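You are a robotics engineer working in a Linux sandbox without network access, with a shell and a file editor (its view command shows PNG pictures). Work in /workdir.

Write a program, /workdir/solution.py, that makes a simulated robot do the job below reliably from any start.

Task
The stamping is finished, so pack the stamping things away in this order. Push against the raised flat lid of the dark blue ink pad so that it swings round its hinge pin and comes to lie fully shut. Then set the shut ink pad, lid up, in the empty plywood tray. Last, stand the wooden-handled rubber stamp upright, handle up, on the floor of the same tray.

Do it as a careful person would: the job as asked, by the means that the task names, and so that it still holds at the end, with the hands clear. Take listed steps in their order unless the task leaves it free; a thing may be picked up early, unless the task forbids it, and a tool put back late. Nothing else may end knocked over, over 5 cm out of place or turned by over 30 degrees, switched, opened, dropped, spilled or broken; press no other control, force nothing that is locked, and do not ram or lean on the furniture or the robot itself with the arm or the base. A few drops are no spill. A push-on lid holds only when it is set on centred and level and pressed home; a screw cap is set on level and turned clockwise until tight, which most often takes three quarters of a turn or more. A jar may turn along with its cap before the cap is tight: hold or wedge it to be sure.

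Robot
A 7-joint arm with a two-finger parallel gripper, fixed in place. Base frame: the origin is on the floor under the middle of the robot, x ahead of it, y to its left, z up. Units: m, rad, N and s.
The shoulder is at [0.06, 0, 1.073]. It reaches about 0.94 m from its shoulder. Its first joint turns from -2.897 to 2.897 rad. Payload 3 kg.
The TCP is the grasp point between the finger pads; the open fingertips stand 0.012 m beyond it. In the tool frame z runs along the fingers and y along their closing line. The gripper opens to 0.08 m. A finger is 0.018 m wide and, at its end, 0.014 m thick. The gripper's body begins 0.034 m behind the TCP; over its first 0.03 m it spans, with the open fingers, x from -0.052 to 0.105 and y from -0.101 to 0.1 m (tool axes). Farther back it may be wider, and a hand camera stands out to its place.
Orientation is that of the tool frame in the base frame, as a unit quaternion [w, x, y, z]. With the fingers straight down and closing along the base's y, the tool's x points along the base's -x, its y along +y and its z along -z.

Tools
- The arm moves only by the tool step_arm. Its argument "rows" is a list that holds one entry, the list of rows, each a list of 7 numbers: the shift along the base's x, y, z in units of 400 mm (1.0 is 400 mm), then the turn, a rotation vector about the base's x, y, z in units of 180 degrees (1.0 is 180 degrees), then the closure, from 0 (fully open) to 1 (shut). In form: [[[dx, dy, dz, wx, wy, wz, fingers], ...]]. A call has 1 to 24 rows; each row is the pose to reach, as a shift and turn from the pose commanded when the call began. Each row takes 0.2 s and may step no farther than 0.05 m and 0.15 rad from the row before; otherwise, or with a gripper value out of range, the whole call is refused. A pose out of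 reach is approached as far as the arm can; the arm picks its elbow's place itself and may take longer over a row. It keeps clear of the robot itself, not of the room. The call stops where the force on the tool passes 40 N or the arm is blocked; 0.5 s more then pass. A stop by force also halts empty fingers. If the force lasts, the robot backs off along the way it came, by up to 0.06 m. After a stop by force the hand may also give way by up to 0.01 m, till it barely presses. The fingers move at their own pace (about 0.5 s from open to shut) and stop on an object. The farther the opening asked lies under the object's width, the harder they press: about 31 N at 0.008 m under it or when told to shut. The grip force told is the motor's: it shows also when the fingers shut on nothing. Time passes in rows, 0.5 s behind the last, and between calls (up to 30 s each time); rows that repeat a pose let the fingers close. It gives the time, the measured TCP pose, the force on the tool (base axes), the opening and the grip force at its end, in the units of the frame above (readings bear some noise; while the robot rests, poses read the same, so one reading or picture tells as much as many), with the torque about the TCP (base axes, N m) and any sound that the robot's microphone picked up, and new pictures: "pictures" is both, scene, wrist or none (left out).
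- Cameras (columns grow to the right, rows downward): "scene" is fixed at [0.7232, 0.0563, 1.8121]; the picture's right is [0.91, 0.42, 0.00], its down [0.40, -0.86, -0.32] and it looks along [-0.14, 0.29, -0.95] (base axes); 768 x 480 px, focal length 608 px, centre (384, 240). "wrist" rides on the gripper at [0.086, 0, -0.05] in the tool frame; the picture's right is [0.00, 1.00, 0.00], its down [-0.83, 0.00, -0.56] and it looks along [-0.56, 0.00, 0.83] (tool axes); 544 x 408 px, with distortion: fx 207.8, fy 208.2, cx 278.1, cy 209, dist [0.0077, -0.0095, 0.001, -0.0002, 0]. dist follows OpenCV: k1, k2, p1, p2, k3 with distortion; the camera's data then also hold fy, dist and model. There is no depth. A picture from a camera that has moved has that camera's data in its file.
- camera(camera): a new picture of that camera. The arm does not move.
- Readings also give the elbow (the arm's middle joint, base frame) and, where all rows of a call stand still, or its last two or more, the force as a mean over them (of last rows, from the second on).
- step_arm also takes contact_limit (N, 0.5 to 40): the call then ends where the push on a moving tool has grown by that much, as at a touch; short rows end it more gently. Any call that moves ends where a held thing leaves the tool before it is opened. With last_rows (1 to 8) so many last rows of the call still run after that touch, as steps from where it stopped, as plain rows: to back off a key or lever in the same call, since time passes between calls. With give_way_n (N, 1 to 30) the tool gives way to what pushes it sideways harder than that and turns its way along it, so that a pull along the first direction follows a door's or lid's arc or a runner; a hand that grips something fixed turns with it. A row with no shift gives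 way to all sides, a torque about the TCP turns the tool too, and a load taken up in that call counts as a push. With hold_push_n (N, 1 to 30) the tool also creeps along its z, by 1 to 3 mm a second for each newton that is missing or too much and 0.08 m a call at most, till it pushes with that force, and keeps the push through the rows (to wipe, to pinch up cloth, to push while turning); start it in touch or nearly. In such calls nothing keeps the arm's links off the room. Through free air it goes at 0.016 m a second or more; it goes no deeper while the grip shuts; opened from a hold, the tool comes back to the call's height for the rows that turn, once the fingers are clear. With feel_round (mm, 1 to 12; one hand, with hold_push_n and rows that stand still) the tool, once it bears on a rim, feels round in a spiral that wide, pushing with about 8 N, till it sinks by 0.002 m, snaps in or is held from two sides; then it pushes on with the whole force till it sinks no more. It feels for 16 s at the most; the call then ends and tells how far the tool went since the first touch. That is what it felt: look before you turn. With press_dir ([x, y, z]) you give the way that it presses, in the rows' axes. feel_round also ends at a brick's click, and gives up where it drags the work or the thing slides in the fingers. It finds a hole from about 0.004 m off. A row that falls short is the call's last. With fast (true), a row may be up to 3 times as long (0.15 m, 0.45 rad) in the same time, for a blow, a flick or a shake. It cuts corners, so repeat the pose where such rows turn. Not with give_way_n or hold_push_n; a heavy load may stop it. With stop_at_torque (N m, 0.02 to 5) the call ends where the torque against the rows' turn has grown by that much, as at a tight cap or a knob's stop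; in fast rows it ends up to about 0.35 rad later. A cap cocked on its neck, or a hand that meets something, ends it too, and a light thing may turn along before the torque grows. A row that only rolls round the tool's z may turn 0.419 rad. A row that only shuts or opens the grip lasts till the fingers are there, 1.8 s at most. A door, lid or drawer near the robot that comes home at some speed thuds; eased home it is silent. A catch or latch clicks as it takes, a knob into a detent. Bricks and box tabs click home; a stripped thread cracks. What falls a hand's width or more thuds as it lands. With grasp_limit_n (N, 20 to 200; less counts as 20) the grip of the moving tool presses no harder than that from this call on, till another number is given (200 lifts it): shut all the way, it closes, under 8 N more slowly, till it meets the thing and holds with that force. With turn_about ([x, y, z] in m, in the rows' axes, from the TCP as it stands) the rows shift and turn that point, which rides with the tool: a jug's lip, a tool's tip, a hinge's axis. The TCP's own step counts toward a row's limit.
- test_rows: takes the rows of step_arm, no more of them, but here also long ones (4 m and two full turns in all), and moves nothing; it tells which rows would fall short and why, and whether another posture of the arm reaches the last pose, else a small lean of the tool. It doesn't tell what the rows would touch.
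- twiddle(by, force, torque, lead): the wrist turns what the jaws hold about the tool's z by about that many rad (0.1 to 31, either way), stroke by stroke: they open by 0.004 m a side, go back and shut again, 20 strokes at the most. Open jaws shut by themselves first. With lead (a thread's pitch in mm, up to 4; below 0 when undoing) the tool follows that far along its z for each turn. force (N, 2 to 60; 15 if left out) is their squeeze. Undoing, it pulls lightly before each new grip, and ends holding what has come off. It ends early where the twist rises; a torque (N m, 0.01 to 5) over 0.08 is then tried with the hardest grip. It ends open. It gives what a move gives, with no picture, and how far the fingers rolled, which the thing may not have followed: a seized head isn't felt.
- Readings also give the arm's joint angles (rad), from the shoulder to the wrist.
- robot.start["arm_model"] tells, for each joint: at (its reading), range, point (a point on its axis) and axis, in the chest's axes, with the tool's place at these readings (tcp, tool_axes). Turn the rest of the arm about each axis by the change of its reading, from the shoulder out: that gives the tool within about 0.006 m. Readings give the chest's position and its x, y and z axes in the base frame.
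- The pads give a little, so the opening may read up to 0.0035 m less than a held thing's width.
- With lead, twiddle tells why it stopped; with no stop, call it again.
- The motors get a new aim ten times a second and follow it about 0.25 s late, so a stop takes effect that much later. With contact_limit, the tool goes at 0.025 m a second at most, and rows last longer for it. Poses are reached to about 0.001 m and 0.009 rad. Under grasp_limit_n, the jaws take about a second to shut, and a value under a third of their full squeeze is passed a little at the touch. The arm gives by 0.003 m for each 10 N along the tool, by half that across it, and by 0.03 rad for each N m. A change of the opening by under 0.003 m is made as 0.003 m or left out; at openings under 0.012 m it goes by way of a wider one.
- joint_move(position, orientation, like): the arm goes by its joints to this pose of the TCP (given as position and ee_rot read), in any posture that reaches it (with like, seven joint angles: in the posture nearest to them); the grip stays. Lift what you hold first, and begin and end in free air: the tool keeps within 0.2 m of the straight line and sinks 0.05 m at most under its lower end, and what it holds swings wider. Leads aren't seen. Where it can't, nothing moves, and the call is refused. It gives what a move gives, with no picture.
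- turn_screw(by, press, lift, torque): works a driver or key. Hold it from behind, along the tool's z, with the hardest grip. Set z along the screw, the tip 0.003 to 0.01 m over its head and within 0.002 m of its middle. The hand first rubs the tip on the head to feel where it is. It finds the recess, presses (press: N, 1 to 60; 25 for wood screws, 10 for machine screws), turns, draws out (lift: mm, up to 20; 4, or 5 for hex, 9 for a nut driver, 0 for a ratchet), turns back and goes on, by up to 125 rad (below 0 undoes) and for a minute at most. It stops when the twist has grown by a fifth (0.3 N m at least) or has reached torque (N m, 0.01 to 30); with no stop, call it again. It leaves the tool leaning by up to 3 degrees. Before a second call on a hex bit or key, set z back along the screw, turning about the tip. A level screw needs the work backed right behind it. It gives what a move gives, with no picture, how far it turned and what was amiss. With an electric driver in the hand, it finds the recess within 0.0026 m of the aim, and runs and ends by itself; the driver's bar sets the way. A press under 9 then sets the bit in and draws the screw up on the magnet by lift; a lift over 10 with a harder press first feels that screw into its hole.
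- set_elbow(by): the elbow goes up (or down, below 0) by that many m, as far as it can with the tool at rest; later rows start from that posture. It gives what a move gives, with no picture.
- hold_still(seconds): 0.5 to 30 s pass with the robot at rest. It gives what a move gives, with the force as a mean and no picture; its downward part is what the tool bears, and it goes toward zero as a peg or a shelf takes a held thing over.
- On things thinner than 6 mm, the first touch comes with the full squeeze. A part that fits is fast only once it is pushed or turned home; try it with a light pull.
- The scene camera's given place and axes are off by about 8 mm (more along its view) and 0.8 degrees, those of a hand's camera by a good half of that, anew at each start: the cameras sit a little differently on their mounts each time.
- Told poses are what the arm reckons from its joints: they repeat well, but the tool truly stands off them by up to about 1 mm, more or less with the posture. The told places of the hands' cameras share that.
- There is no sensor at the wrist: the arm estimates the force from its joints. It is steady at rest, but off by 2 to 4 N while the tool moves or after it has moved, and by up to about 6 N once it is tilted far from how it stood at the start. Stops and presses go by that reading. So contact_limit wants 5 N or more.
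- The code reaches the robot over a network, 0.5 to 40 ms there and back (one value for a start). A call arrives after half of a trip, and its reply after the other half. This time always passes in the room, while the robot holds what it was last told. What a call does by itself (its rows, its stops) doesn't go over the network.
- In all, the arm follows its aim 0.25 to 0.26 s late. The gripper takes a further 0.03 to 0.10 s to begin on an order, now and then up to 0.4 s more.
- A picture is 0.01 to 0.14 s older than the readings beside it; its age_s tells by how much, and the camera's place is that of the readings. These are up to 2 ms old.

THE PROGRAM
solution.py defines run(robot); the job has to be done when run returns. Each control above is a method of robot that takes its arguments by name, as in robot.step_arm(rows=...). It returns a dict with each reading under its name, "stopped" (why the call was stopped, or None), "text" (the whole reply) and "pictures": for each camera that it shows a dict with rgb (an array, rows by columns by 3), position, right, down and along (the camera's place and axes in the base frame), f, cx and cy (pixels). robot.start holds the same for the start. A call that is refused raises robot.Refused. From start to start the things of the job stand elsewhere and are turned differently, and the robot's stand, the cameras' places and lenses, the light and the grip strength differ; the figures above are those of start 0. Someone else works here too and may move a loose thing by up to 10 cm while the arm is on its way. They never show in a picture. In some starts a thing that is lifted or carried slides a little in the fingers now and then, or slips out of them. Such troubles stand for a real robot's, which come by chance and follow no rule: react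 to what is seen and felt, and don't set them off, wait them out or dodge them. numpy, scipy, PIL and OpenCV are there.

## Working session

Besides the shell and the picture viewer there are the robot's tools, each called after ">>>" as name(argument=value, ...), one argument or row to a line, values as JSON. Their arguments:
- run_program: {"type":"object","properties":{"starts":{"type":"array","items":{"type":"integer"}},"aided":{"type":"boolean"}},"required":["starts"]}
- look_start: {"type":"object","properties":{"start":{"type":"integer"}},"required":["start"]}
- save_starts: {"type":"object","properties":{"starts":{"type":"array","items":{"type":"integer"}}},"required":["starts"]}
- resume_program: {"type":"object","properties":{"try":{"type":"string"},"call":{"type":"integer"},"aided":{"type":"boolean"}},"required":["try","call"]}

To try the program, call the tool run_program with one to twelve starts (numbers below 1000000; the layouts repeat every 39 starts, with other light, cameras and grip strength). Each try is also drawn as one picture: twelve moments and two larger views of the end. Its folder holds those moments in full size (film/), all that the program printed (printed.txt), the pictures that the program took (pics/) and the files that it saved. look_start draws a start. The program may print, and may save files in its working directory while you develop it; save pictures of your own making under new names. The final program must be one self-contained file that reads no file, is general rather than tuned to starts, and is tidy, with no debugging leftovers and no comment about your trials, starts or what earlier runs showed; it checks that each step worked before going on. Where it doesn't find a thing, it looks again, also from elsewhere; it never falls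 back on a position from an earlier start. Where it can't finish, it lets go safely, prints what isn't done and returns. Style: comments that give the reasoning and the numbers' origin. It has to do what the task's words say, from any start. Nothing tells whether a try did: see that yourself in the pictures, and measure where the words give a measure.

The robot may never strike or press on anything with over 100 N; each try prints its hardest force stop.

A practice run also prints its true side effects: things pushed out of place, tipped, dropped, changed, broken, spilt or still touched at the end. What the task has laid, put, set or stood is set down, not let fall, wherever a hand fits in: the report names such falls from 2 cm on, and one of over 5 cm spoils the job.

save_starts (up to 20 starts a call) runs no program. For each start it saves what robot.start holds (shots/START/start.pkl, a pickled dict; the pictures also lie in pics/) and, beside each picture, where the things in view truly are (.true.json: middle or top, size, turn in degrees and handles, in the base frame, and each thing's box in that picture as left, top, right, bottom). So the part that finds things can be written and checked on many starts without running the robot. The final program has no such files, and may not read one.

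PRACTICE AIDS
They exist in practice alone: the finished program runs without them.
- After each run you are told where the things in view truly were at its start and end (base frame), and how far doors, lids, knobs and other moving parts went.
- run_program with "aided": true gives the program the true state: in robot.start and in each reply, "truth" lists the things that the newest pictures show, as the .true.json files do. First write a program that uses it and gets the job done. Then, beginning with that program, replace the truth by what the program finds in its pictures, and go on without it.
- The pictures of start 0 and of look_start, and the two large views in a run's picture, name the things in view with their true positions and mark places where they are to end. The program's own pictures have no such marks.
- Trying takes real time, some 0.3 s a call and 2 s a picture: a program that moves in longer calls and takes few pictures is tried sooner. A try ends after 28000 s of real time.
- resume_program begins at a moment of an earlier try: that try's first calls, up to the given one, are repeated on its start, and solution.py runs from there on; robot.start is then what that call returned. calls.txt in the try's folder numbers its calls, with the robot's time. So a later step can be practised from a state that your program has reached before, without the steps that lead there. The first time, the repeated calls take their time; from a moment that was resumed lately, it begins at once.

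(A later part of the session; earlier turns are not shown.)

```bash
cd /workdir && cat dev/p0_head.py dev/p1_shapes.py dev/p2_vision.py
```

```text
"""Shut the ink pad, set it in the plywood tray, and stand the rubber stamp beside it.

The three things are found by colour and located by fitting their known shapes to their
outlines: roughly in the scene camera, then to about a millimetre in the wrist camera.
Every step starts with a fresh look and is followed by one, so a thing that was moved, or
that slid or fell from the fingers, is dealt with from wherever it then lies.
Units are m, rad and N, in the base frame unless said otherwise.
"""
from itertools import product

import cv2
import numpy as np
from scipy.spatial.transform import Rotation

UP = np.array([0.0, 0.0, 1.0])
SHOULDER = np.array([0.06, 0.0, 1.073])
BENCH_Z = 0.76                      # height of the bench top


class Trouble(Exception):
    """A step cannot be done as things lie now."""


def unit(angle):
    return np.array([np.cos(angle), np.sin(angle), 0.0])


def bearing(vector):
    return np.arctan2(vector[1], vector[0])


def wrap(angle):
    return (angle + np.pi) % (2 * np.pi) - np.pi


def spin(axis, angle):
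    """Rotation matrix about coordinate axis 0, 1 or 2."""
    i, j = (axis + 1) % 3, (axis + 2) % 3
    m = np.eye(3)
    m[i, i] = m[j, j] = np.cos(angle)
    m[j, i], m[i, j] = np.sin(angle), -np.sin(angle)
    return m


def turn(vector):
    return Rotation.from_rotvec(vector).as_matrix()


def at_height(point, z):
    return np.array([point[0], point[1], z])


def apart(a, b):
    """Horizontal distance."""
    return np.hypot(a[0] - b[0], a[1] - b[1])


def box(xs, ys, zs):
    return np.array([[x, y, z] for x in xs for y in ys for z in zs], float)


def lathe(profile, sides=16):
    angles = np.arange(sides) * 2 * np.pi / sides
    return np.array([[r * np.cos(a), r * np.sin(a), z] for z, r in profile for a in angles])


# ---------------------------------------------------------------------------- the things
# A pose is [x, y, z, yaw, pitch, roll, lid angle] of a frame in the middle of a thing's
# underside, with x along its long side. Shapes are convex parts, each with its colour.

X, Y, Z, YAW, PITCH, ROLL, LID = range(7)

PAD_HALF = np.array([0.055, 0.038])     # with the hinge pin, which is on the +y side
PAD_TOP = 0.017                         # shut
PIVOT = np.array([0.0, 0.0355, 0.012])
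PAD_BASE = box((-0.0545, 0.0545), (-0.0375, 0.033), (0, 0.012))
PAD_PIN = box((-0.0485, 0.0485), (0.033, 0.0372), (0.011, 0.013))
PAD_LID = box((-0.0546, 0.0546), (-0.0375, 0.033), (0.0124, PAD_TOP))

TRAY_HALF = np.array([0.11, 0.065])
TRAY_WALL, TRAY_FLOOR, TRAY_TOP = 0.006, 0.005, 0.022
TRAY_BOX = np.vstack([box((-0.11, 0.11), (-0.065, 0.065), (0.002, TRAY_TOP - 0.002)),
                      box((-0.108, 0.108), (-0.063, 0.063), (0, TRAY_TOP))])    # eased edges

STAMP_HALF = np.array([0.029, 0.013])
STAMP_TOP = 0.07
FALLEN = 0.7                            # the tilt from which the stamp counts as fallen over
STAMP_BLOCK = box((-0.0284, 0.0284), (-0.0127, 0.0127), (0.0025, 0.0187))
STAMP_NECK = lathe([(0.0187, 0.0073), (0.032, 0.005)])
STAMP_KNOB = lathe([(0.032, 0.005), (0.056, 0.0128), (0.0665, 0.0109), (STAMP_TOP, 0.005)])


def axes(pose):
    return spin(2, pose[YAW]) @ spin(1, pose[PITCH]) @ spin(0, pose[ROLL])


def to_world(pose, points):
    return np.asarray(points) @ axes(pose).T + pose[:3]


def to_local(pose, points):
    return (np.asarray(points) - pose[:3]) @ axes(pose)


def make_pose(origin, rotation, lid=0.0):
    return np.r_[origin, Rotation.from_matrix(rotation).as_euler("ZYX"), lid]


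def tilt(pose):
    return np.arccos(np.clip(axes(pose)[2, 2], -1, 1))


def same_way(a, b):
    return Rotation.from_matrix(axes(a).T @ axes(b)).magnitude() < 0.15


def swung(points, lid):
    """Points of the shut lid, turned open about the hinge pin (pad frame)."""
    return (np.asarray(points) - PIVOT) @ spin(0, -lid).T + PIVOT


def shape(name, pose):
    if name == "pad":
        parts = [(PAD_BASE, "blue"), (PAD_PIN, "blue"), (swung(PAD_LID, pose[LID]), "blue")]
    elif name == "tray":
        parts = [(TRAY_BOX, "wood")]
    else:
        parts = [(STAMP_BLOCK, "ochre"), (STAMP_NECK, "russet"), (STAMP_KNOB, "russet")]
    rotation = axes(pose)
    return [(points @ rotation.T + pose[:3], colour) for points, colour in parts]


def vertices(name, pose):
    return np.vstack([points for points, _ in shape(name, pose)])


# ------------------------------------------------------------------------------ pictures

# The stated error of the wrist camera's pose: 5 mm (more along its view) and half a degree.
MOUNT_SPREAD = np.array([0.005, 0.005, 0.009, 0.008, 0.008, 0.008])


def ramp(value, low, high):
    return np.clip((value - low) / (high - low), 0, 1).astype(np.float32)


def fill(image, points, value=1):
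    """Paint the convex hull of 2-D points, to a sixteenth of a pixel."""
    corners = np.round(np.clip(points, -2e4, 2e4) * 16).astype(np.int32)
    cv2.fillConvexPoly(image, cv2.convexHull(corners), value, shift=4)


def disc(radius):
    return cv2.getStructuringElement(cv2.MORPH_ELLIPSE, (2 * radius + 1,) * 2)


def sample(image, pixels):
    pixels = pixels.astype(np.float32)
    return cv2.remap(image, pixels[..., 0], pixels[..., 1], cv2.INTER_LINEAR)


class View:
    """A picture with its camera, its colour classes and the mask of what the robot hides."""

    def __init__(self, picture, robot_parts, tcp=(0,) * 3, mount=(0,) * 6):
        self.rgb = np.asarray(picture["rgb"], np.float32)
        self.told_position = np.asarray(picture["position"], float)
        self.told_axes = Rotation.from_matrix(np.column_stack(
            [picture["right"], picture["down"], picture["along"]])).as_matrix()
        self.focal = np.array([picture["f"], picture.get("fy", picture["f"])])
        self.centre = np.array([picture["cx"], picture["cy"]]) - 0.5
        self.dist = picture.get("dist", np.zeros(5))
        self.tcp = np.asarray(tcp)
        self.set_mount(mount)
        self.classify()
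        self.clear = np.ones(self.rgb.shape[:2], np.float32)
        for part in robot_parts:
            self.hide(part)
        self.clear[:2] = self.clear[-2:] = self.clear[:, :2] = self.clear[:, -2:] = 0

    def hide(self, points):
        fill(self.clear, self.project(points), 0)

    def set_mount(self, mount):
        """Correct the told pose by a shift, and a turn about the TCP, in the camera's axes."""
        self.axes = self.told_axes @ turn(mount[3:])
        self.position = (self.told_position + self.told_axes @ (mount[:3] + self.tcp)
                         - self.axes @ self.tcp)

    def classify(self):
        # Log colour ratios do not change with shade; the grey bench gives the white balance.
        log = np.log(cv2.GaussianBlur(self.rgb, (0, 0), 0.7) + 8)
        blue = log[..., 2] - log[..., 0]
        green = log[..., 1] - (log[..., 0] + log[..., 2]) / 2
        light = log.mean(2)
        neutral = (abs(blue) < 0.2) & (abs(green) < 0.1) & (light > np.log(70))
        if neutral.any():
            blue, green, light = (c - np.median(c[neutral]) for c in (blue, green, light))
        light = np.exp(light)
        # In (blue, green) the pad is at (0.6, -0.2), the stamp's handle at (-0.9, 0), its
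        # block at (-0.8, 0.15), the tray at (-0.5, 0.08) and the floor at (-0.4, 0.03).
        hue = green / np.maximum(abs(blue), 0.05)
        strong = ramp(-blue, 0.45, 0.65)
        grey = ramp(-np.hypot(blue, 2 * green), -0.22, -0.14)
        self.colour = {
            "blue": ramp(blue, 0.08, 0.25) * ramp(-hue, 0.05, 0.18),
            "wood": ramp(-blue, 0.15, 0.3) * ramp(hue, 0.0, 0.06) * ramp(-hue, -0.3, -0.23),
            "ochre": strong * ramp(hue, 0.06, 0.12) * ramp(-hue, -0.29, -0.23),
            "russet": strong * ramp(hue, -0.12, -0.07) * ramp(-hue, -0.12, -0.06),
            "grey": grey * ramp(light, 0.25, 0.4),      # the bench, even in shadow
            "pale": grey * ramp(light, 0.45, 0.6),      # not the robot's dark stand
        }
        # What sets each thing off from its surroundings; the pad's rim is nearly black.
        self.relief = {
            "pad": np.clip(ramp(blue, 0.0, 0.4) + 0.7 * ramp(-light, -0.45, -0.25)
                           * ramp(blue, -0.15, 0.0), 0, 1),
            "tray": ramp(-blue, 0.05, 0.45),
            "stamp": ramp(-blue, 0.15, 0.85),
        }

    def project(self, points):
        local = (points - self.position) @ self.axes
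        depth = np.maximum(local[..., 2], 0.005)
        x, y = local[..., 0] / depth, local[..., 1] / depth
        k1, k2, p1, p2, k3 = self.dist
        r2 = np.minimum(x * x + y * y, 3.0)     # the lens model holds within the picture only
        gain = 1 + r2 * (k1 + r2 * (k2 + r2 * k3)) + 2 * np.clip(p1 * y + p2 * x, -0.01, 0.01)
        return np.stack([x * gain + p2 * r2, y * gain + p1 * r2], -1) * self.focal + self.centre

    def cast(self, points, z):
        """Where points appear on the plane at height z, as seen from this camera."""
        rays = points - self.position
        return self.position[:2] + rays[:, :2] * (z - self.position[2]) / np.minimum(
            rays[:, 2:], -0.01)


class Grid:
    """A square raster on a level plane."""

    def __init__(self, middle, half, cell, z):
        self.cell, self.z = cell, z
        self.size = 2 * int(round(half / cell)) + 1
        self.corner = np.asarray(middle[:2], float) - cell * (self.size // 2)
        steps = np.arange(self.size) * cell
        x, y = np.meshgrid(self.corner[0] + steps, self.corner[1] + steps)
        self.points = np.dstack([x, y, np.full_like(x, z)])

    def index(self, points):
        return (np.asarray(points)[..., :2] - self.corner) / self.cell

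    def blank(self):
        return np.zeros((self.size, self.size), np.float32)

    def top_view(self, view):
        """The colour classes of a picture laid onto this raster, and where they are known."""
        pixels = view.project(self.points)
        seen = sample(view.clear, pixels)
        return {name: sample(c, pixels) * seen for name, c in view.colour.items()}, seen

    def read(self, raster, points):
        cells = np.clip(np.round(self.index(points)).astype(int), 0, self.size - 1)
        return raster[cells[..., 1], cells[..., 0]]


def outline(view, parts):
    """Points about every 3 px along the visible outline of a set of convex parts.

    Each is given as two vertex numbers and a fraction, with its pixel and outward normal.
    """
    pixels = view.project(np.vstack([points for points, _ in parts]))
    hulls, first = [], 0
    for points, _ in parts:
        own = np.arange(first, first + len(points))
        hulls.append(own[cv2.convexHull(pixels[own].astype(np.float32),
                                        returnPoints=False).ravel()])
        first += len(points)
    sides = []
    for hull in hulls:
        along = np.roll(pixels[hull], -1, 0) - pixels[hull]
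        length = np.maximum(np.linalg.norm(along, axis=1), 1e-6)
        sides.append((length, np.c_[along[:, 1], -along[:, 0]] / length[:, None]))
    rows = []
    for k, (hull, (length, normal)) in enumerate(zip(hulls, sides)):
        ends = np.cumsum(length)
        run = np.linspace(0, ends[-1], int(np.clip(ends[-1] / 3, 12, 160)), endpoint=False)
        side = np.searchsorted(ends, run, side="right")
        part = 1 - (ends[side] - run) / length[side]
        a, b = hull[side], np.roll(hull, -1)[side]
        at = pixels[a] + part[:, None] * (pixels[b] - pixels[a])
        keep = np.ones(len(at), bool)
        for m, (other, (_, other_normal)) in enumerate(zip(hulls, sides)):
            if m != k:
                probe = (at + 1.5 * normal[side])[:, None] - pixels[other]
                keep &= (probe * other_normal).sum(2).max(1) > 1.0
        rows.append(np.c_[a, b, part, normal[side]][keep])
    rows = np.vstack(rows)
    return rows[:, 0].astype(int), rows[:, 1].astype(int), rows[:, 2:3], rows[:, 3:]


def find_edges(view, name, pixels, normals, reach):
    """The distance along each normal to the thing's edge, whether one was found, and
    whether that stretch of the outline is in view at all."""
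    steps = np.arange(-reach - 4, reach + 4.1, 0.5)
    line = pixels[:, None] + steps[:, None] * normals[:, None]
    clear = sample(view.clear, line)
    total = np.cumsum(sample(view.relief[name], line), 1)
    at = np.arange(8, len(steps) - 8)
    drop = (total[:, at - 1] - total[:, at - 7] - total[:, at + 6] + total[:, at]) / 6
    drop *= np.minimum(clear[:, at - 5], clear[:, at + 5]) > 0.99
    best = at[np.argmax(drop * (1 - 0.4 * (steps[at] / reach) ** 2), 1)]
    rows = np.arange(len(pixels))
    # The edge is where the colour changes fastest from the thing's to its background's.
    # The tray's rim is as light as the bench, so there only the hue counts.
    shades = np.atleast_3d(sample(view.relief[name] if name == "tray" else view.rgb, line))
    near = shades[rows[:, None], best[:, None] + np.arange(-6, 7)]
    change = near[:, -2:].mean(1) - near[:, :2].mean(1)
    slope = np.maximum(((near[:, 2:] - near[:, :-2]) * change[:, None]).sum(2), 0)
    weight = np.maximum(slope - 0.5 * slope.max(1, keepdims=True), 0) + 1e-9
    offset = steps[best] + weight @ np.arange(-2.5, 2.6, 0.5) / weight.sum(1)
    return offset, drop[rows, best - 8] > 0.25, clear[:, len(steps) // 2] > 0.99


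def sideways_error(views):
    """How far the wrist camera sits to the right of its told place, by where it sees the
    gap between the open fingers; None if their dark pads cannot be made out."""
    # The fingers are dark in every view, while what lies behind them changes.
    light = np.max([view.rgb.mean(2) for view in views], 0)
    view = views[0]
    middle = view.project(view.position + view.axes @ view.tcp)
    scale = view.tcp[2] / view.focal[0]
    steps = np.arange(0.028, 0.052, 0.0001)     # outward, across the pads at 0.04 m
    edges = []
    for side in (1, -1):
        line = np.dstack(np.meshgrid(middle[0] + side * steps / scale,
                                     middle[1] + np.arange(-20, 21)))
        shade = sample(light, line)
        dark = shade < (shade[:, :20].mean(1, keepdims=True) + shade.min(1, keepdims=True)) / 2
        crossed = shade.min(1) < 0.4 * shade[:, :20].min(1)
        edges.append(np.where(crossed, steps[dark.argmax(1)], np.nan))
    errors = (edges[1] - edges[0]) / 2
    return np.nanmedian(errors) if np.isfinite(errors).sum() > 10 else None


def fit(name, pose, spread, views, reaches=(12, 7, 4, 3, 2), mount=None):
    """Fit a thing's outline to the edges in some views.

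    spread says how far each number may be from its first guess (0 holds it). With a mount
    and six more spreads, the wrist camera's pose error is fitted too. Returns the pose, the
    share of the visible outline that lies on edges, and the mount.
    """
    prior = np.r_[pose, np.zeros(6) if mount is None else mount]
    state = prior.copy()
    free = np.flatnonzero(spread)

    def predict(values, chosen):
        points = vertices(name, values[:7])
        result = []
        for view, (a, b, part, _) in zip(views, chosen):
            if mount is not None:
                view.set_mount(values[7:])
            result.append(view.project(points[a] + part * (points[b] - points[a])))
        return result

    for reach in reaches:
        chosen = [outline(view, shape(name, state[:7])) for view in views]
        pixels = predict(state, chosen)
        edges = [find_edges(v, name, p, c[3], reach) for v, p, c in zip(views, pixels, chosen)]
        offset, found, visible = (np.concatenate(column) for column in zip(*edges))
        normals, start = np.vstack([c[3] for c in chosen]), np.vstack(pixels)
        slopes = np.column_stack([
            ((np.vstack(predict(state + 1e-5 * np.eye(13)[k], chosen)) - start)
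             * normals).sum(1) / 1e-5 for k in free])
        step = np.zeros(len(free))
        for scale in (reach, reach / 2, reach / 4, reach / 4):
            miss = offset - slopes @ step
            # Neighbouring edge points share their errors, so each counts as good to 2 px.
            weight = found / (1 + (miss / scale) ** 2) ** 2 / 2.0 ** 2
            step = np.linalg.solve(
                slopes.T * weight @ slopes + np.diag(spread[free] ** -2.0),
                slopes.T @ (weight * offset) + (prior - state)[free] / spread[free] ** 2)
        state[free] += step
    predict(state, chosen)
    on_edge = found & visible & (abs(offset - slopes @ step) < 1.6)
    return state[:7], on_edge.sum() / max(visible.sum(), 0.25 * len(visible)), state[7:]



def lid_gapes(view, pad):
    """Whether the held pad's base has sagged from its lid, at the end nearer the camera."""
    end = np.copysign(PAD_HALF[0], to_local(pad, view.position)[0])
    seam = view.project(to_world(pad, box((end,), np.linspace(-0.029, 0.021, 100), (0.012,))))
    across = seam[:, None] + np.outer(np.arange(-50, 15), (0, 1))
    # A narrow gap shows as a wedge by the free edge, less than half as light as the pad.
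    light = cv2.blur(np.log(sample(view.rgb.mean(2), across[:24, -29:]) + 8), (1, 5))
    wedge = np.median(cv2.morphologyEx(light, cv2.MORPH_BLACKHAT, np.ones((1, 13))).max(1))
    # With a wide gap, the base's lower edge runs askew, by 4 px at 6 degrees.
    foot = (sample(view.colour["blue"], across) > 0.5).argmax(1)
    return wedge > 0.75 or abs(np.median(foot[10:30]) - np.median(foot[-20:])) > 5
```

```bash
cd /workdir && cat dev/p3_search.py dev/p4_arm.py
```

```text
# ------------------------------------------------------------------------ finding things

def guesses(name):
    """The ways in which a thing can rest, as poses over the origin."""
    if name == "pad":
        return [[0, 0, BENCH_Z, yaw, 0, 0, lid] for lid in np.radians([105, 50, 0])
                for yaw in np.radians(np.arange(0, 360, 10))]
    poses = [[0, 0, BENCH_Z, yaw, 0, 0, 0]
             for yaw in np.radians(np.arange(0, 180, 6 if name == "tray" else 12))]
    if name == "stamp":
        # Fallen over, it lies on a long side of its block, or on an end and on the knob.
        for yaw in np.radians(np.arange(0, 360, 12)):
            poses.append([0, 0, BENCH_Z + STAMP_HALF[1], yaw, 0, np.pi / 2, 0])
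            poses.append([0, 0, BENCH_Z + 0.033, yaw, np.radians(110), 0, 0])
    return poses


def masks(name, pose, canvas, place):
    """The thing's silhouette for each of its colours; place maps its points to the canvas."""
    drawn = {}
    for points, colour in shape(name, pose):
        part = np.zeros(canvas, np.float32)
        fill(part, place(points))
        for other in drawn.values():
            other *= 1 - part       # parts are listed from the bottom up
        drawn[colour] = np.maximum(drawn.get(colour, 0), part)
    return drawn


def colour_match(view, name, pose):
    """How well the worst part has its own colour, and how much of the thing is in view."""
    drawn = masks(name, pose, view.clear.shape, view.project)
    whole = sum(drawn.values())
    area = cv2.contourArea(cv2.convexHull(view.project(vertices(name, pose)).astype(np.float32)))
    shares = [(view.colour[colour] * part * view.clear).sum() / (part * view.clear).sum()
              for colour, part in drawn.items() if (part * view.clear).sum() > 0.08 * whole.sum()]
    in_picture = min(1.0, 1.5 * whole.sum() / max(area, 1))    # the hull also spans the gaps
    return min(shares, default=0.0), in_picture * (whole * view.clear).sum() / max(whole.sum(), 1)


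def blobs(view, name, middle, radius, bench):
    """Middles of the patches that have the thing's colour and about its size, on the bench."""
    grid = Grid(middle, radius, 0.003, BENCH_Z + 0.015)
    colour, least, most = {"pad": ("blue", 0.0015, 0.05), "tray": ("wood", 0.005, 0.06),
                           "stamp": ("russet", 0.00012, 0.006)}[name]       # areas in m2
    patch = grid.top_view(view)[0][colour] > 0.5
    if name == "tray":
        patch &= bench.depth(grid.points) > 0.025       # the floor is wood as well
    patch = cv2.morphologyEx(patch.astype(np.uint8), cv2.MORPH_CLOSE, disc(1))
    _, _, stats, centres = cv2.connectedComponentsWithStats(patch)
    areas = stats[:, cv2.CC_STAT_AREA] * grid.cell ** 2
    found = [grid.corner + centres[k] * grid.cell for k in range(1, len(areas))
             if least < areas[k] < most]
    found = [xy for xy in found if bench.depth(xy) > -0.05 and apart(xy, SHOULDER) < 0.98]
    return sorted(found, key=lambda xy: apart(xy, middle))[:6]


def match(view, name, xy, bench, poses=None):
    """The resting poses whose silhouettes best cover the patch at xy."""
    if name == "stamp":     # the patch is the knob, which shows beyond the stamp's foot
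        xy = xy + (view.position[:2] - xy) * 0.02 / (view.position[2] - BENCH_Z)
    cell, half = (0.0015, 0.1) if name == "stamp" else (0.003, 0.16)
    stencil = Grid(xy, half, cell, BENCH_Z + 0.015)
    grid = Grid(xy, half + 0.07, cell, stencil.z)
    colour, seen = grid.top_view(view)
    on_bench = ramp(bench.depth(grid.points), 0.0, 0.02)
    gain = {"blue": 2.5 * colour["blue"] - seen,
            "wood": (2 * colour["wood"] - seen) * np.maximum(on_bench, 1 - colour["wood"]),
            "ochre": 2.5 * colour["ochre"] + colour["russet"] - seen,
            "russet": 2.5 * colour["russet"] + colour["ochre"] - seen}
    ranked = []
    for guess in poses or guesses(name):
        pose = np.array(guess, float)
        pose[:2] = xy
        drawn = masks(name, pose, (stencil.size,) * 2,
                      lambda points: stencil.index(view.cast(points, stencil.z)))
        score = sum(cv2.matchTemplate(gain[c], part, cv2.TM_CCORR) for c, part in drawn.items())
        _, peak, _, corner = cv2.minMaxLoc(score)
        pose[:2] += grid.corner + np.array(corner) * cell - stencil.corner
        ranked.append((peak, pose))
    ranked.sort(key=lambda entry: -entry[0])
    distinct = []
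    for peak, pose in ranked:
        if peak > 0.75 * ranked[0][0] and all(
                np.abs(wrap(pose[YAW:] - other[YAW:])).max() > 0.3 for other in distinct):
            distinct.append(pose)
    return distinct[:4]


def freedom(name, loose=False):
    """Spread of a first guess: flat on its support, or loose in height and tilt as well."""
    z, slant = (0.01, 0.2) if loose else (0, 0)
    return np.array([0.02, 0.02, z, 0.3, slant, slant, 0.3 * (name == "pad")])


def detect(view, name, middle, radius, bench):
    """The best fit of a thing within radius of middle in one view, or None."""
    best, best_score = None, 0.2
    for xy in blobs(view, name, middle, radius, bench):
        for guess in match(view, name, xy, bench):
            size = view.focal[0] * 0.008 / np.linalg.norm(guess[:3] - view.position)
            first = int(np.clip(size, 3, 12))       # 8 mm, the error of a coarse match
            pose, share, _ = fit(name, guess, freedom(name), [view], (first, first, 3, 2))
            tint, visible = colour_match(view, name, pose)
            score = share ** 2 * tint * np.sqrt(visible)
            if visible > 0.4 and score > best_score:
                best, best_score = pose, score
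    return best


class Bench:
    """The bench's edges and its clutter, from scene pictures."""

    def __init__(self):
        self.grid = Grid(SHOULDER, 1.1, 0.005, BENCH_Z)
        self.votes, self.busy = self.grid.blank(), self.grid.blank()
        self.free = self.grid.blank() + 1
        self.edges = []

    def add_outline(self, view):
        """The front edge and the two ends are the lines that best fence in the pale grey."""
        colour, seen = self.grid.top_view(view)
        # What is not pale counts half, or the tray would pass for the floor beyond an end.
        self.votes = np.where(seen > 0.99, 1.5 * colour["pale"] - 0.5, self.votes)
        known = self.votes[::2, ::2] != 0
        points, votes = self.grid.points[::2, ::2][known], self.votes[::2, ::2][known]

        def borders(front):
            inside, edges = votes, []
            for angle in (front, front + np.pi / 2, front - np.pi / 2):
                along = points @ unit(angle)
                beyond = np.cumsum(np.bincount(((along + 2) / 0.005).astype(int), inside)[::-1])
                edges.append((angle, beyond[::-1].argmax() * 0.005 - 2))
                inside = inside * (along > edges[-1][1])
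            return inside.sum(), edges

        _, self.edges = max(borders(angle) for angle in np.radians(np.arange(360)))

    def add_clutter(self, view, things):
        """Whatever is coloured or dark on the bench, apart from the things of the job."""
        colour, seen = self.grid.top_view(view)
        own = self.grid.blank()
        for name, pose in things.items():
            fill(own, self.grid.index(view.cast(vertices(name, pose), BENCH_Z)))
        busy = ((colour["grey"] < 0.3) & (cv2.dilate(own, disc(4)) == 0)
                & (self.depth(self.grid.points) > 0.025))
        busy = cv2.morphologyEx(busy.astype(np.uint8), cv2.MORPH_OPEN, disc(1))
        self.busy = np.where(seen > 0.99, busy, self.busy)
        self.free = self.grid.cell * cv2.distanceTransform(
            (self.busy == 0).astype(np.uint8), cv2.DIST_L2, 5)

    def depth(self, points):
        """How far points lie inside the bench's edges."""
        return np.min([points[..., :2] @ unit(angle)[:2] - at for angle, at in self.edges], 0)

    def room(self, points):
        """How far points lie from the clutter."""
        return self.grid.read(self.free, points)

# ------------------------------------------------------------------------------- the arm

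TIP = 0.0115            # the fingertips stand this far beyond the TCP
OPEN = 0.08
TRAVEL_Z = 0.9          # the fingertips pass 45 mm over the raised lid, the tallest thing
ROLL_RANGE = (-3.3, 1.7)    # the last joint's range, less what the elbow's place adds to it
BALL = lathe([(-1, 0.4), (-0.4, 1), (0.4, 1), (1, 0.4)], 8)


def tool_pose(reading):
    w, x, y, z = reading["ee_rot"]
    return np.array(reading["position"], float), Rotation.from_quat([x, y, z, w]).as_matrix()


def hand_silhouette(reading):
    """The fingers and the palm as convex parts, a little large, to mask the wrist picture."""
    position, rotation = tool_pose(reading)
    half = reading["width"] / 2
    parts = [box((-0.05, 0.022), (-0.11, 0.11), (-0.034, -0.06))]
    for s in (1, -1):
        parts.append(box((-0.011, 0.011), (s * (half - 0.003), s * (half + 0.017)),
                         (-0.012, 0.014)))
        parts.append(np.vstack([
            box((-0.012, 0.012), (s * half, s * (half + 0.018)), (-0.008,)),
            box((-0.013, 0.015), (s * (half + 0.003), s * (half + 0.033)), (-0.04,))]))
    return [part @ rotation.T + position for part in parts]


def arm_silhouette(reading, model):
    """The whole arm as convex parts, to mask the scene picture."""
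    rotation, shift = np.eye(3), np.array(reading["chest position"], float)
    joints = []
    for point, axis, at, now in zip(model["point"], model["axis"], model["at"],
                                    reading["joint angles"]):
        joints.append(rotation @ point + shift)
        rotation = rotation @ turn(np.array(axis) * (now - at))
        shift = joints[-1] - rotation @ point
    position, tool = tool_pose(reading)
    palm = position - 0.09 * tool[:, 2]
    links = [(at_height(SHOULDER, 0.72), SHOULDER, 0.12), (SHOULDER, joints[3], 0.11),
             (joints[3], joints[4], 0.11), (joints[4], position - 0.21 * tool[:, 2], 0.075),
             (position - 0.23 * tool[:, 2], palm, 0.065)]
    parts = [np.vstack([a + radius * BALL, b + radius * BALL]) for a, b, radius in links]
    parts.append(box((-0.045, 0.045), (-0.11, 0.11), (-0.12, -0.03)) @ tool.T + position)
    parts.append(box((0, 0.11), (-0.025, 0.025), (-0.09, -0.03)) @ tool.T + position)
    return parts + hand_silhouette(reading)


def upright(yaw):
    """The tool pointing straight down, with its x (the camera's side) along yaw."""
    return spin(2, yaw) @ spin(0, np.pi)


def leaning(position, yaw, lean):
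    """The same, with the fingertips tipped away from the robot, which lengthens the reach."""
    return turn(-lean * unit(azimuth(position) + np.pi / 2)) @ upright(yaw)


def azimuth(position):
    return bearing(position[:3] - SHOULDER)


def to_polar(position, rotation):
    """Azimuth, radius, height, two angles of lean and the roll, which the last joint follows.

    Moving evenly in these never winds that joint through its stop.
    """
    heading = azimuth(position)
    local = spin(2, -heading) @ rotation
    axis = np.cross(-UP, local[:, 2])
    lean = axis * np.arccos(np.clip(-local[2, 2], -1, 1)) / max(np.linalg.norm(axis), 1e-9)
    middle = np.mean(ROLL_RANGE)
    roll = wrap(np.pi - bearing(turn(-lean) @ local[:, 0]) - middle) + middle
    return np.array([heading, apart(position, SHOULDER), position[2], lean[0], lean[1], roll])


def from_polar(values):
    heading, radius, z, lean_x, lean_y, roll = values
    return (at_height(SHOULDER + radius * unit(heading), z),
            spin(2, heading) @ turn([lean_x, lean_y, 0]) @ upright(np.pi - roll))


def wrist_centre(position, rotation):
    """By the arm's model, it lies 0.207 m behind the TCP and 0.088 m toward the shoulder."""
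    along = rotation[:, 2]
    flange = position - 0.207 * along
    out = flange - SHOULDER - (flange - SHOULDER) @ along * along
    return flange - 0.088 * out / np.linalg.norm(out)


def in_reach(position, rotation):
    # The arm is straight with its wrist 0.719 m from the shoulder.
    stretch = np.linalg.norm(wrist_centre(position, rotation) - SHOULDER)
    roll = to_polar(position, rotation)[5]
    return 0.3 < stretch < 0.711 and ROLL_RANGE[0] < roll < ROLL_RANGE[1]


def twist(first, second):
    """How far the last joint has to turn between two tool poses."""
    return abs(to_polar(*first)[5] - to_polar(*second)[5])


def between(poses, step):
    """Tool poses through the given ones, at most step and 0.13 rad apart."""
    path = []
    polar = [to_polar(*pose) for pose in poses]
    for a, b in zip(polar, polar[1:]):
        heading, radius, z, lean_x, lean_y, roll = b - a
        length = np.linalg.norm([heading * max(a[1], b[1]), radius, z])
        angle = (abs(heading - roll) + np.hypot(lean_x, lean_y)
                 + abs(heading) * max(np.hypot(*a[3:5]), np.hypot(*b[3:5])))
        count = int(max(length / step, angle / 0.13)) + 1
        path += [from_polar(a + (b - a) * (k + 1) / count) for k in range(count)]
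    return path


class Arm:
    """Moves and pictures, with the latest reading."""

    def __init__(self, robot):
        self.robot, self.reading = robot, robot.start
        self.closure = 0.0

    @property
    def pose(self):
        return tool_pose(self.reading)

    @property
    def width(self):
        return self.reading["width"]

    def move(self, poses, step=0.04, **options):
        """Go through the poses, step m to a row. Returns why the arm stopped short, or None.

        Rows count from the measured pose, which takes out the error left by the last move.
        """
        position, rotation = self.pose
        path = between([self.pose, *poses], step)
        path.append(path[-1])       # to be at rest for the next picture
        for first in range(0, len(path), 20):
            rows = [[*(p - position) / 0.4,
                     *Rotation.from_matrix(r @ rotation.T).as_rotvec() / np.pi, self.closure]
                    for p, r in path[first:first + 20]]
            self.reading = self.robot.step_arm(rows=[np.array(rows).tolist()], **options)
            position, rotation = path[first + len(rows) - 1]
            if self.reading["stopped"]:
                return self.reading["stopped"]
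            if np.linalg.norm(self.pose[0] - position) > 0.012:
                return "the arm fell short"
        return None

    def go(self, poses, step=0.04, **options):
        """A move that has to get there."""
        stopped = self.move(poses, step, **options)
        if stopped and np.linalg.norm(self.pose[0] - poses[-1][0]) > 0.002:
            raise Trouble(stopped)

    def feel(self, target, force=6):
        """Creep toward a pose until something is touched. Returns the way that was left."""
        self.move([target], 0.004, contact_limit=force)
        return np.linalg.norm(self.pose[0] - target[0])

    def grip(self, opening):
        self.closure = 1 - opening / OPEN
        self.reading = self.robot.step_arm(rows=[[[0, 0, 0, 0, 0, 0, self.closure]] * 3])

    def rise(self, z=TRAVEL_Z):
        position, rotation = self.pose
        if position[2] < z - 0.005:
            self.go([(at_height(position, z), rotation)], 0.025)

    def travel(self, target):
        """Take the empty hand over everything to above a pose, opening it on the way."""
        self.rise()
        self.closure = 0.0
        self.go([(at_height(target[0], max(target[0][2], TRAVEL_Z)), target[1])])
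        # Swinging round leaves the elbow behind, lower and nearer its joints' stops each time.
        if abs(self.reading["joint angles"][2]) > 0.6:
            self.reading = self.robot.set_elbow(by=0.2)

    def picture(self, camera):
        return self.robot.camera(camera=camera)["pictures"][camera]
```

```bash
cd /workdir && cat dev/p6_job.py
```

```text
# ------------------------------------------------------------------------------- the job

THINGS = ("tray", "stamp", "pad")
AJAR = np.radians(3)        # a picture tells the lid's angle to about half of this
CARRY_Z = BENCH_Z + 0.036   # a carried thing's foot: over the tray's rim, yet a short fall
GRIP_WIDTH = {"pad": (0.072, 0.078), "stamp": (0.018, 0.028)}
RETAKES = 4                 # how often a thing is set down afresh after sliding or slipping
DOUBTS = 5                  # how often a passing glance may call off a step
WIDE = (20, 16, 12, 8, 5, 3, 2, 2)      # search widths in px, for a fit from a rough guess


class Eyes:
    """Keeps track of where the things are."""

    def __init__(self, arm):
        self.arm, self.bench = arm, Bench()
        self.things = {}        # the latest pose of each thing
        self.sure = set()       # those measured from close by and not disturbed since
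        self.doubts = DOUBTS
        self.mount = np.zeros(6)
        view = View(arm.reading["pictures"]["wrist"], [])
        self.tcp = (arm.pose[0] - view.position) @ view.axes

    def scene(self):
        parts = arm_silhouette(self.arm.reading, self.arm.robot.start["arm_model"])
        return View(self.arm.picture("scene"), parts)

    def wrist(self):
        parts = hand_silhouette(self.arm.reading)
        return View(self.arm.picture("wrist"), parts, self.tcp, self.mount)

    def survey(self, names):
        """Find things roughly in the scene picture. For any that the arm hides, it swings to
        either side of that picture's middle and looks with both cameras."""
        found, views = {}, [self.scene()]
        middle = views[0].cast(views[0].position + views[0].axes[None, :, 2], BENCH_Z)[0]
        heading = bearing(middle - SHOULDER[:2])
        side = np.copysign(1, azimuth(self.arm.pose[0]) - heading)
        for swing in (0.9, 0.45, 0.0, -0.45, -0.9, None):
            self.bench.add_outline(views[0])
            for name, view in product(names, views):
                if found.get(name) is None:
                    found[name] = detect(view, name, SHOULDER, 1.0, self.bench)
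            missing = [name for name in names if found[name] is None]
            if not missing:
                break
            if swing is None:
                raise Trouble("cannot find the " + " or the ".join(missing))
            self.arm.travel(from_polar([heading + side * swing, 0.52, 1.03, 0, 0, 0]))
            views = [self.scene(), self.wrist()]
        if len(names) == len(THINGS):
            self.bench.add_clutter(views[0], found)
        for name, pose in found.items():
            self.things[name] = self.rest(name, self.align(name, pose))

    def align(self, name, pose):
        """Of the two ways round in which a thing looks alike, the one it was last seen in."""
        old = self.things.get(name, pose)
        if pose[LID] < 0.3 and tilt(pose) < FALLEN and np.cos(pose[YAW] - old[YAW]) < 0:
            return make_pose(pose[:3], axes(pose) @ spin(2, np.pi), pose[LID])
        return pose

    def rest(self, name, pose):
        """The pose brought to rest on the bench or on the tray's floor, whichever is under it."""
        pose = pose.copy()
        if tilt(pose) < FALLEN:
            pose[PITCH] = pose[ROLL] = 0
        inside = name != "tray" and inset(pose[None, :3], self.things["tray"]) > 0
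        pose[Z] += BENCH_Z + TRAY_FLOOR * inside - lowest(name, pose)
        return pose

    def locate(self, view, name):
        """A thing's pose if it is where it was, or within a shove of that; else None."""
        def measure(guess):
            pose, share, _ = fit(name, guess, freedom(name), [view])
            return pose, share * (colour_match(view, name, pose)[0] > 0.45)

        pose, share = measure(self.things[name])
        moved = None if share > 0.85 else detect(view, name, self.things[name], 0.2, self.bench)
        if moved is not None:
            moved, moved_share = measure(self.rest(name, self.align(name, moved)))
            if moved_share > share + 0.1:
                return moved
        return pose if share > 0.35 else None

    def observe(self, view, focus):
        """Measure the thing in focus anew, and notice if one of its neighbours has been moved."""
        for name, old in list(self.things.items()):
            if name == focus:
                self.sure.discard(name)
            elif apart(old, view.position) > 0.25 or colour_match(view, name, old)[1] < 0.9:
                continue
            pose = self.locate(view, name)
            if pose is None:
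                self.sure.discard(name)
            elif name == focus:
                self.things[name] = pose
                self.sure.add(name)
            elif apart(pose, old) > 0.02:       # slanting views are good to about half of that
                self.things[name] = pose
                self.sure.discard(name)

    def look(self, name):
        """Measure a thing from above, searching for it if it is not there."""
        for _ in range(4):
            expected = self.things[name] = self.rest(name, self.things[name])
            roll = np.clip(to_polar(*self.arm.pose)[5], -3.1, 1.5)
            self.arm.travel(viewpoint(expected, roll, TRAVEL_Z + 0.03 * (name == "tray")))
            view = self.wrist()
            self.observe(view, name)
            if name not in self.sure:
                self.survey([name])
            elif apart(self.things[name], expected) < 0.04:
                if name != "tray" and self.may_be_propped(view, name):
                    self.measure_askew(name)
                return
        raise Trouble(f"cannot get a good look at the {name}")

    def doubt(self, what):
        """Call off a step for what a glance showed, so that everything is measured afresh.

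        A glance can be wrong, and then it would be wrong each time; hence the limit.
        """
        self.doubts -= 1
        if self.doubts >= 0:
            raise Trouble(f"{what} is no longer where it was")

    def last_look(self, name):
        """Make sure, just before touching a thing, that nothing was moved meanwhile."""
        before = dict(self.things)
        self.observe(self.wrist(), name)
        old, new = before[name], self.things[name]
        if len(self.sure) < len(THINGS) or apart(new, old) > 0.012 or not same_way(new, old):
            self.doubt("something")
            self.things.update(before)
            self.sure.update(THINGS)

    def walk_round(self, name):
        """Views of a thing from three sides, the first and the last opposite each other."""
        rolls = (0.8, -0.8, -2.35) if to_polar(*self.arm.pose)[5] > -0.8 else (-2.35, -0.8, 0.8)
        views = []
        for roll, z in zip(rolls, (TRAVEL_Z, TRAVEL_Z + 0.05, TRAVEL_Z)):
            self.arm.travel(viewpoint(self.things[name], roll, z))
            views.append(self.wrist())
        return views

    def may_be_propped(self, view, name):
        """Whether a thing seems to lie across another, or close to one and not quite flat."""
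        pose = self.things[name]
        others = solids("tray", self.things["tray"])[1:]
        if name == "stamp":
            others += solids("pad", self.things["pad"])
        gap = gaps(skin(name, pose), others).min()
        return gap < -0.002 or gap < 0.02 and fit(name, pose, freedom(name), [view], (2,))[1] < 0.7

    def measure_askew(self, name):
        """Fit height and tilt as well, for a thing that may have fallen onto something."""
        views = self.walk_round(name)
        starts = [self.things[name]]
        for view in views:
            starts += [self.rest(name, self.align(name, pose))
                       for pose in match(view, name, self.things[name][:2], self.bench)[:2]]
        options = []
        for start, loose in product(starts, (False, True)):
            pose, share, _ = fit(name, start, freedom(name, loose), views, WIDE)
            options.append((0.08 * loose - share, pose))    # more freedom always fits a bit better
        self.things[name] = cheapest(options)

    def calibrate(self):
        """Fit the wrist camera's mounting error to views of the pad from three sides.

        The jaws clear the pad by only 2 mm a side, which is less than that error.
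        """
        for _ in range(3):
            views, guess = self.walk_round("pad"), self.things["pad"].copy()
            # The error shifts the pad one way in one view and the other way in the opposite.
            guess[:2] = np.mean([match(view, "pad", guess[:2], self.bench, [guess])[0][:2]
                                 for view in views[::2]], 0)
            mount, spread, sideways = np.zeros(6), MOUNT_SPREAD.copy(), sideways_error(views)
            if sideways is not None:
                mount[0], spread[0] = sideways, 0
            pose, share, mount = fit("pad", guess, np.r_[freedom("pad"), spread], views, WIDE,
                                     mount)
            if share > 0.75:
                self.mount, self.things["pad"] = mount, pose
                self.sure.add("pad")
                return
            self.arm.travel(from_polar([azimuth(guess), 0.5, 1.03, 0, 0, 0]))
            self.survey(["pad"])
        raise Trouble("the wrist camera's pictures of the pad do not agree")


class Hand:
    """Takes, carries and sets down a thing, and notices when it slips out."""

    def __init__(self, arm, eyes):
        self.arm, self.eyes = arm, eyes
        self.name = None        # what is held,
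        self.hold = None        # where it sits in the fingers,
        self.source = None      # and where it was taken from

    @property
    def pose(self):
        return held_pose(self.hold, self.arm.pose)

    def space(self, name):
        return Space(self.eyes.bench, self.eyes.things, name)

    def point_at(self, name, tool):
        """Bring the shut fingertips to a pose close to a thing, to push it from there."""
        self.arm.travel(tool)
        self.eyes.last_look(name)
        self.arm.grip(0)
        self.eyes.sure.discard(name)
        self.arm.go([tool], 0.01, contact_limit=8)

    def take(self, name, places):
        """Grip a thing so that it can be taken to one of the places, if there is such a grip."""
        things = self.eyes.things
        tool = plan_grasp(self.space(name), things[name], places, self.arm.pose)
        if tool is None:
            return False
        hold = hold_of(things[name], tool)
        self.arm.travel(backed(tool, 0.035))
        self.eyes.last_look(name)
        self.arm.go([backed(tool, 0.035)], 0.01, contact_limit=8)
        self.eyes.last_look(name)
        self.eyes.sure.discard(name)
        if JAWS[name] < OPEN:
            self.arm.grip(JAWS[name])
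        self.straddle(name, tool_for(hold, things[name]))
        self.arm.grip(0)
        low, high = GRIP_WIDTH[name]
        if not low < self.arm.width < high:
            self.arm.grip(JAWS[name])
            raise Trouble(f"the fingers missed the {name}")
        self.name, self.hold, self.source = name, hold, things[name]
        return True

    def straddle(self, name, tool):
        """Bring the open fingers down round a thing; if one lands on it, try a little aside."""
        for aside in (0, 0.002, -0.002, 0.004, -0.004):
            shifted = tool[0] + aside * tool[1][:, 1], tool[1]
            self.arm.go([backed(shifted, 0.022)], 0.01)
            if self.arm.feel(shifted) < 0.004:
                return
            self.arm.go([backed(shifted, 0.022)], 0.01)
        raise Trouble(f"the fingers met something on their way round the {name}")

    def check_grip(self):
        reason = self.arm.reading["stopped"] or ""
        if "left the tool" in reason or self.arm.width < GRIP_WIDTH[self.name][0] / 2:
            name, self.name = self.name, None
            self.eyes.things[name] = self.eyes.rest(name, self.pose)
            raise Trouble(f"the {name} slipped out of the fingers")

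    def carry(self, poses, step=0.02):
        try:
            self.arm.go(poses, step)
        finally:
            self.check_grip()

    def bring_over(self, places):
        """Carry the held thing to above the best of the places, which is returned."""
        space = self.space(self.name)
        landing = plan_landing(space, self.hold, places, self.arm.pose)
        if landing is None:
            raise Trouble(f"there is no room to set the {self.name} down")
        _, pose, tool = landing
        start = raised(self.arm.pose, max(CARRY_Z - lowest(self.name, self.pose), 0))
        goal = raised(tool, CARRY_Z - lowest(self.name, pose))
        route = plan_route(space, self.hold, start, goal)
        self.carry(route[:1])
        self.carry(route[1:])
        return pose

    def lower(self, pose):
        """Lower the held thing till it is felt to stand."""
        tool = tool_for(self.hold, pose)
        over = raised(tool, CARRY_Z - lowest(self.name, pose) - 0.004)
        self.carry([over], 0.01)
        left = self.arm.feel(raised(tool, -0.008))
        self.check_grip()
        # A thing that slid stands up to 12 mm early; one on the tray's rim would stand earlier.
        if left > 0.008 + 0.012:
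            self.carry([over])
            raise Trouble(f"the {self.name} met something on its way down")

    def let_go(self):
        name, self.name = self.name, None
        self.eyes.things[name] = self.eyes.rest(name, self.pose)
        self.arm.grip(max(JAWS[name], 0.06))

    def put(self, places):
        self.lower(self.bring_over(places))
        self.let_go()

    def empty(self):
        """Set whatever is still held on free bench or, failing that, straight down."""
        if self.name:
            # If the tray is not where it was, the spot that the thing left is the safest.
            near = self.pose if "tray" in self.eyes.sure else self.source
            turns = [spin(2, self.pose[YAW] + a) for a in np.radians([0, -45, 45, -90, 90])]
            try:
                self.put(bench_places(self.space(self.name), near, turns))
            except Trouble as trouble:
                print(f"Trouble: {trouble}.")
        if self.name:
            self.arm.feel(raised(self.arm.pose, BENCH_Z - lowest(self.name, self.pose) - 0.005))
            self.let_go()


class Job:
    """The steps of the job; the next is always chosen from how the things were last seen."""

    def __init__(self, robot):
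        self.arm = Arm(robot)
        self.eyes = Eyes(self.arm)
        self.hand = Hand(self.arm, self.eyes)
        self.things = self.eyes.things
        self.lid_pressed = False    # felt to be shut, and not jolted since
        self.packed = set()         # set down in the tray by hand, the pad with its lid shut
        self.retakes = RETAKES

    def lid_shut(self):
        return self.lid_pressed and self.things["pad"][LID] < 3 * AJAR

    def in_tray(self, name):
        pose = self.things[name]
        return (tilt(pose) < 0.06 and abs(pose[Z] - BENCH_Z - TRAY_FLOOR) < 0.003
                and inset(to_world(pose, footprint(name)), self.things["tray"]) > -0.003)

    def left_to_do(self):
        if not self.things:
            return ["find the things and pack them away"]
        checks = [(self.lid_shut(), "shut the ink pad"),
                  (self.in_tray("pad"), "set the ink pad in the tray"),
                  (self.in_tray("stamp"), "stand the stamp in the tray")]
        return [text for done, text in checks if not done]

    def next_step(self):
        """Look at what was disturbed and do what is needed next; True if nothing is."""
        for name in THINGS:
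            if name not in self.eyes.sure:
                self.eyes.look(name)
        if len(self.eyes.sure) < len(THINGS):
            return False
        if not self.lid_shut():
            self.shut_lid()
        elif not (self.in_tray("pad") and "pad" in self.packed):
            self.pack_pad()
        elif not (self.in_tray("stamp") and "stamp" in self.packed):
            self.pack_stamp()
        else:
            return True
        return False

    def shut_lid(self):
        sweep = plan_push(self.hand.space("pad"), self.things["pad"], self.arm.pose)
        if sweep is None:
            return self.make_room()
        if self.things["pad"][LID] > AJAR:      # the pad is to be set in the tray once it is shut
            self.packed.discard("pad")
        self.hand.point_at("pad", sweep[0])
        self.arm.move(sweep[1:-1], 0.008, contact_limit=12)
        # Press on, till the lid is felt to lie on its base at the height of a shut pad.
        left = self.arm.feel(raised(sweep[-1], -0.008), force=8)
        self.lid_pressed = 0.002 < left < 0.012
        self.things["pad"][LID] = 0

    def pack(self, name):
        """Take a thing to the tray and set it down there; False if it cannot be gripped."""
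        places = tray_places(self.hand.space(name))
        if self.in_tray(name):      # it fell in, or its lid had to be pressed again
            self.retakes -= 1
            if self.retakes < 0 or not self.hand.take(name, places):
                self.packed.add(name)
                return True
        elif not self.hand.take(name, places):
            return False
        if name == "pad":       # sliding in the fingers lifts the lid, so it is pressed again
            self.lid_pressed = False
        pose = self.hand.bring_over(places)
        view = self.eyes.wrist()
        if name == "pad" and self.retakes > 0 and lid_gapes(view, self.hand.pose):
            self.retakes -= 1
            raise Trouble("the lid has come ajar in the fingers")
        self.hand.lower(self.aim_afresh(view, pose))
        self.hand.let_go()
        self.packed.add(name)
        self.eyes.sure -= {"tray", "pad"}
        return True

    def aim_afresh(self, view, pose):
        """The place in the tray, checked and corrected by a last look from over it."""
        old = self.things["tray"]
        view.hide(vertices(self.hand.name, self.hand.pose))
        # The tray's ends may be out of view, so the fit is kept close to the last measurement.
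        tray, share, _ = fit("tray", old, freedom("tray") / 10, [view], (7, 4, 2))
        if share < 0.55 or apart(tray, old) > 0.006:
            self.eyes.sure.discard("tray")
            self.eyes.doubt("the tray")
            return pose
        return np.r_[to_world(tray, to_local(old, pose[:3])),
                     pose[YAW] + tray[YAW] - old[YAW], 0, 0, 0]

    def pack_pad(self):
        if self.pack("pad"):
            return
        space, pad = self.hand.space("pad"), self.things["pad"]
        if pad[Z] > BENCH_Z + 0.001:
            return self.push_off_rim()
        slide = not grasps("pad", pad) and plan_slide(space, pad, self.arm.pose)
        if not slide:
            return self.make_room()
        # So far out the hand has to lean, and leaning it cannot straddle the pad. So the
        # pad is first drawn closer; 3 mm past the touch the arm presses with about 8 N.
        self.hand.point_at("pad", raised(slide[0], 0.008))
        if self.arm.feel(raised(slide[0], -0.008)) < 0.002:
            raise Trouble("the finger missed the pad")
        press = self.arm.pose[0][2] - slide[0][0][2] - 0.003
        self.arm.go([raised(tool, press) for tool in slide], 0.008)
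        self.things["pad"][:2] += (slide[-1][0] - slide[0][0])[:2]

    def push_off_rim(self):
        """Nudge a pad that fell across the tray's rim, till it lies flat on one side of it."""
        nudge = plan_nudge(self.hand.space("pad"), self.things["pad"], self.arm.pose)
        if nudge is None:
            return self.make_room()
        self.lid_pressed = False
        self.hand.point_at("pad", nudge[0])
        self.arm.move(nudge[1:], 0.005, contact_limit=6)
        self.eyes.sure.clear()

    def pack_stamp(self):
        if tilt(self.things["stamp"]) > FALLEN:
            self.stand_up()
        elif not self.pack("stamp"):
            raise Trouble("the stamp cannot be taken to the tray")

    def stand_up(self, avoid=()):
        """Stand the fallen stamp on the bench, or else lay it where there is room for that."""
        stamp = self.things["stamp"]
        # The hand cannot lean far enough to level the stamp, but it rights itself from 10
        # degrees, and from 30 when it lay on an end (tipping takes 28 and 50 degrees).
        under = axes(stamp).T @ -UP
        slant = turn((0.17 + max(tilt(stamp) - np.pi / 2, 0)) * unit(bearing(under) + np.pi / 2))
        for rotation in (slant, axes(stamp)):
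            turns = [spin(2, yaw) @ rotation for yaw in np.radians(np.arange(0, 360, 30))]
            places = bench_places(self.hand.space("stamp"), stamp, turns,
                                  [self.things["tray"], *avoid])
            if self.hand.take("stamp", places):
                return self.hand.put(places)
        raise Trouble("the fallen stamp cannot be gripped")

    def make_room(self):
        """Stand the stamp aside, where it keeps the hand from the pad or the tray."""
        stamp, avoid = self.things["stamp"], [self.things["pad"], self.things["tray"]]
        if min(apart(stamp, pose) for pose in avoid) > 0.2:
            raise Trouble("the hand cannot get at the pad")
        if tilt(stamp) > FALLEN:
            return self.stand_up(avoid)
        turns = [spin(2, stamp[YAW] + a) for a in np.radians([0, -45, 45])]
        places = bench_places(self.hand.space("stamp"), stamp, turns, avoid)
        if not self.hand.take("stamp", places):
            raise Trouble("the stamp cannot be moved out of the way")
        self.hand.put(places)


def run(robot):
    job = Job(robot)
    done, troubles = False, 0
    try:
        job.eyes.survey(THINGS)
        job.eyes.calibrate()
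        for _ in range(50):     # three steps do the job; the rest are for doing some again
            try:
                done = job.next_step()
            except (Trouble, robot.Refused) as trouble:
                print(f"Trouble: {trouble}.")
                troubles += 1
                job.hand.empty()
                job.eyes.sure.clear()
            if done or troubles > 15:
                break
    except (Trouble, robot.Refused) as trouble:
        print(f"Giving up: {trouble}.")
    job.arm.rise(1.0)
    print("Packed away." if done else "Not done: " + "; ".join(job.left_to_do()) + ".")
```

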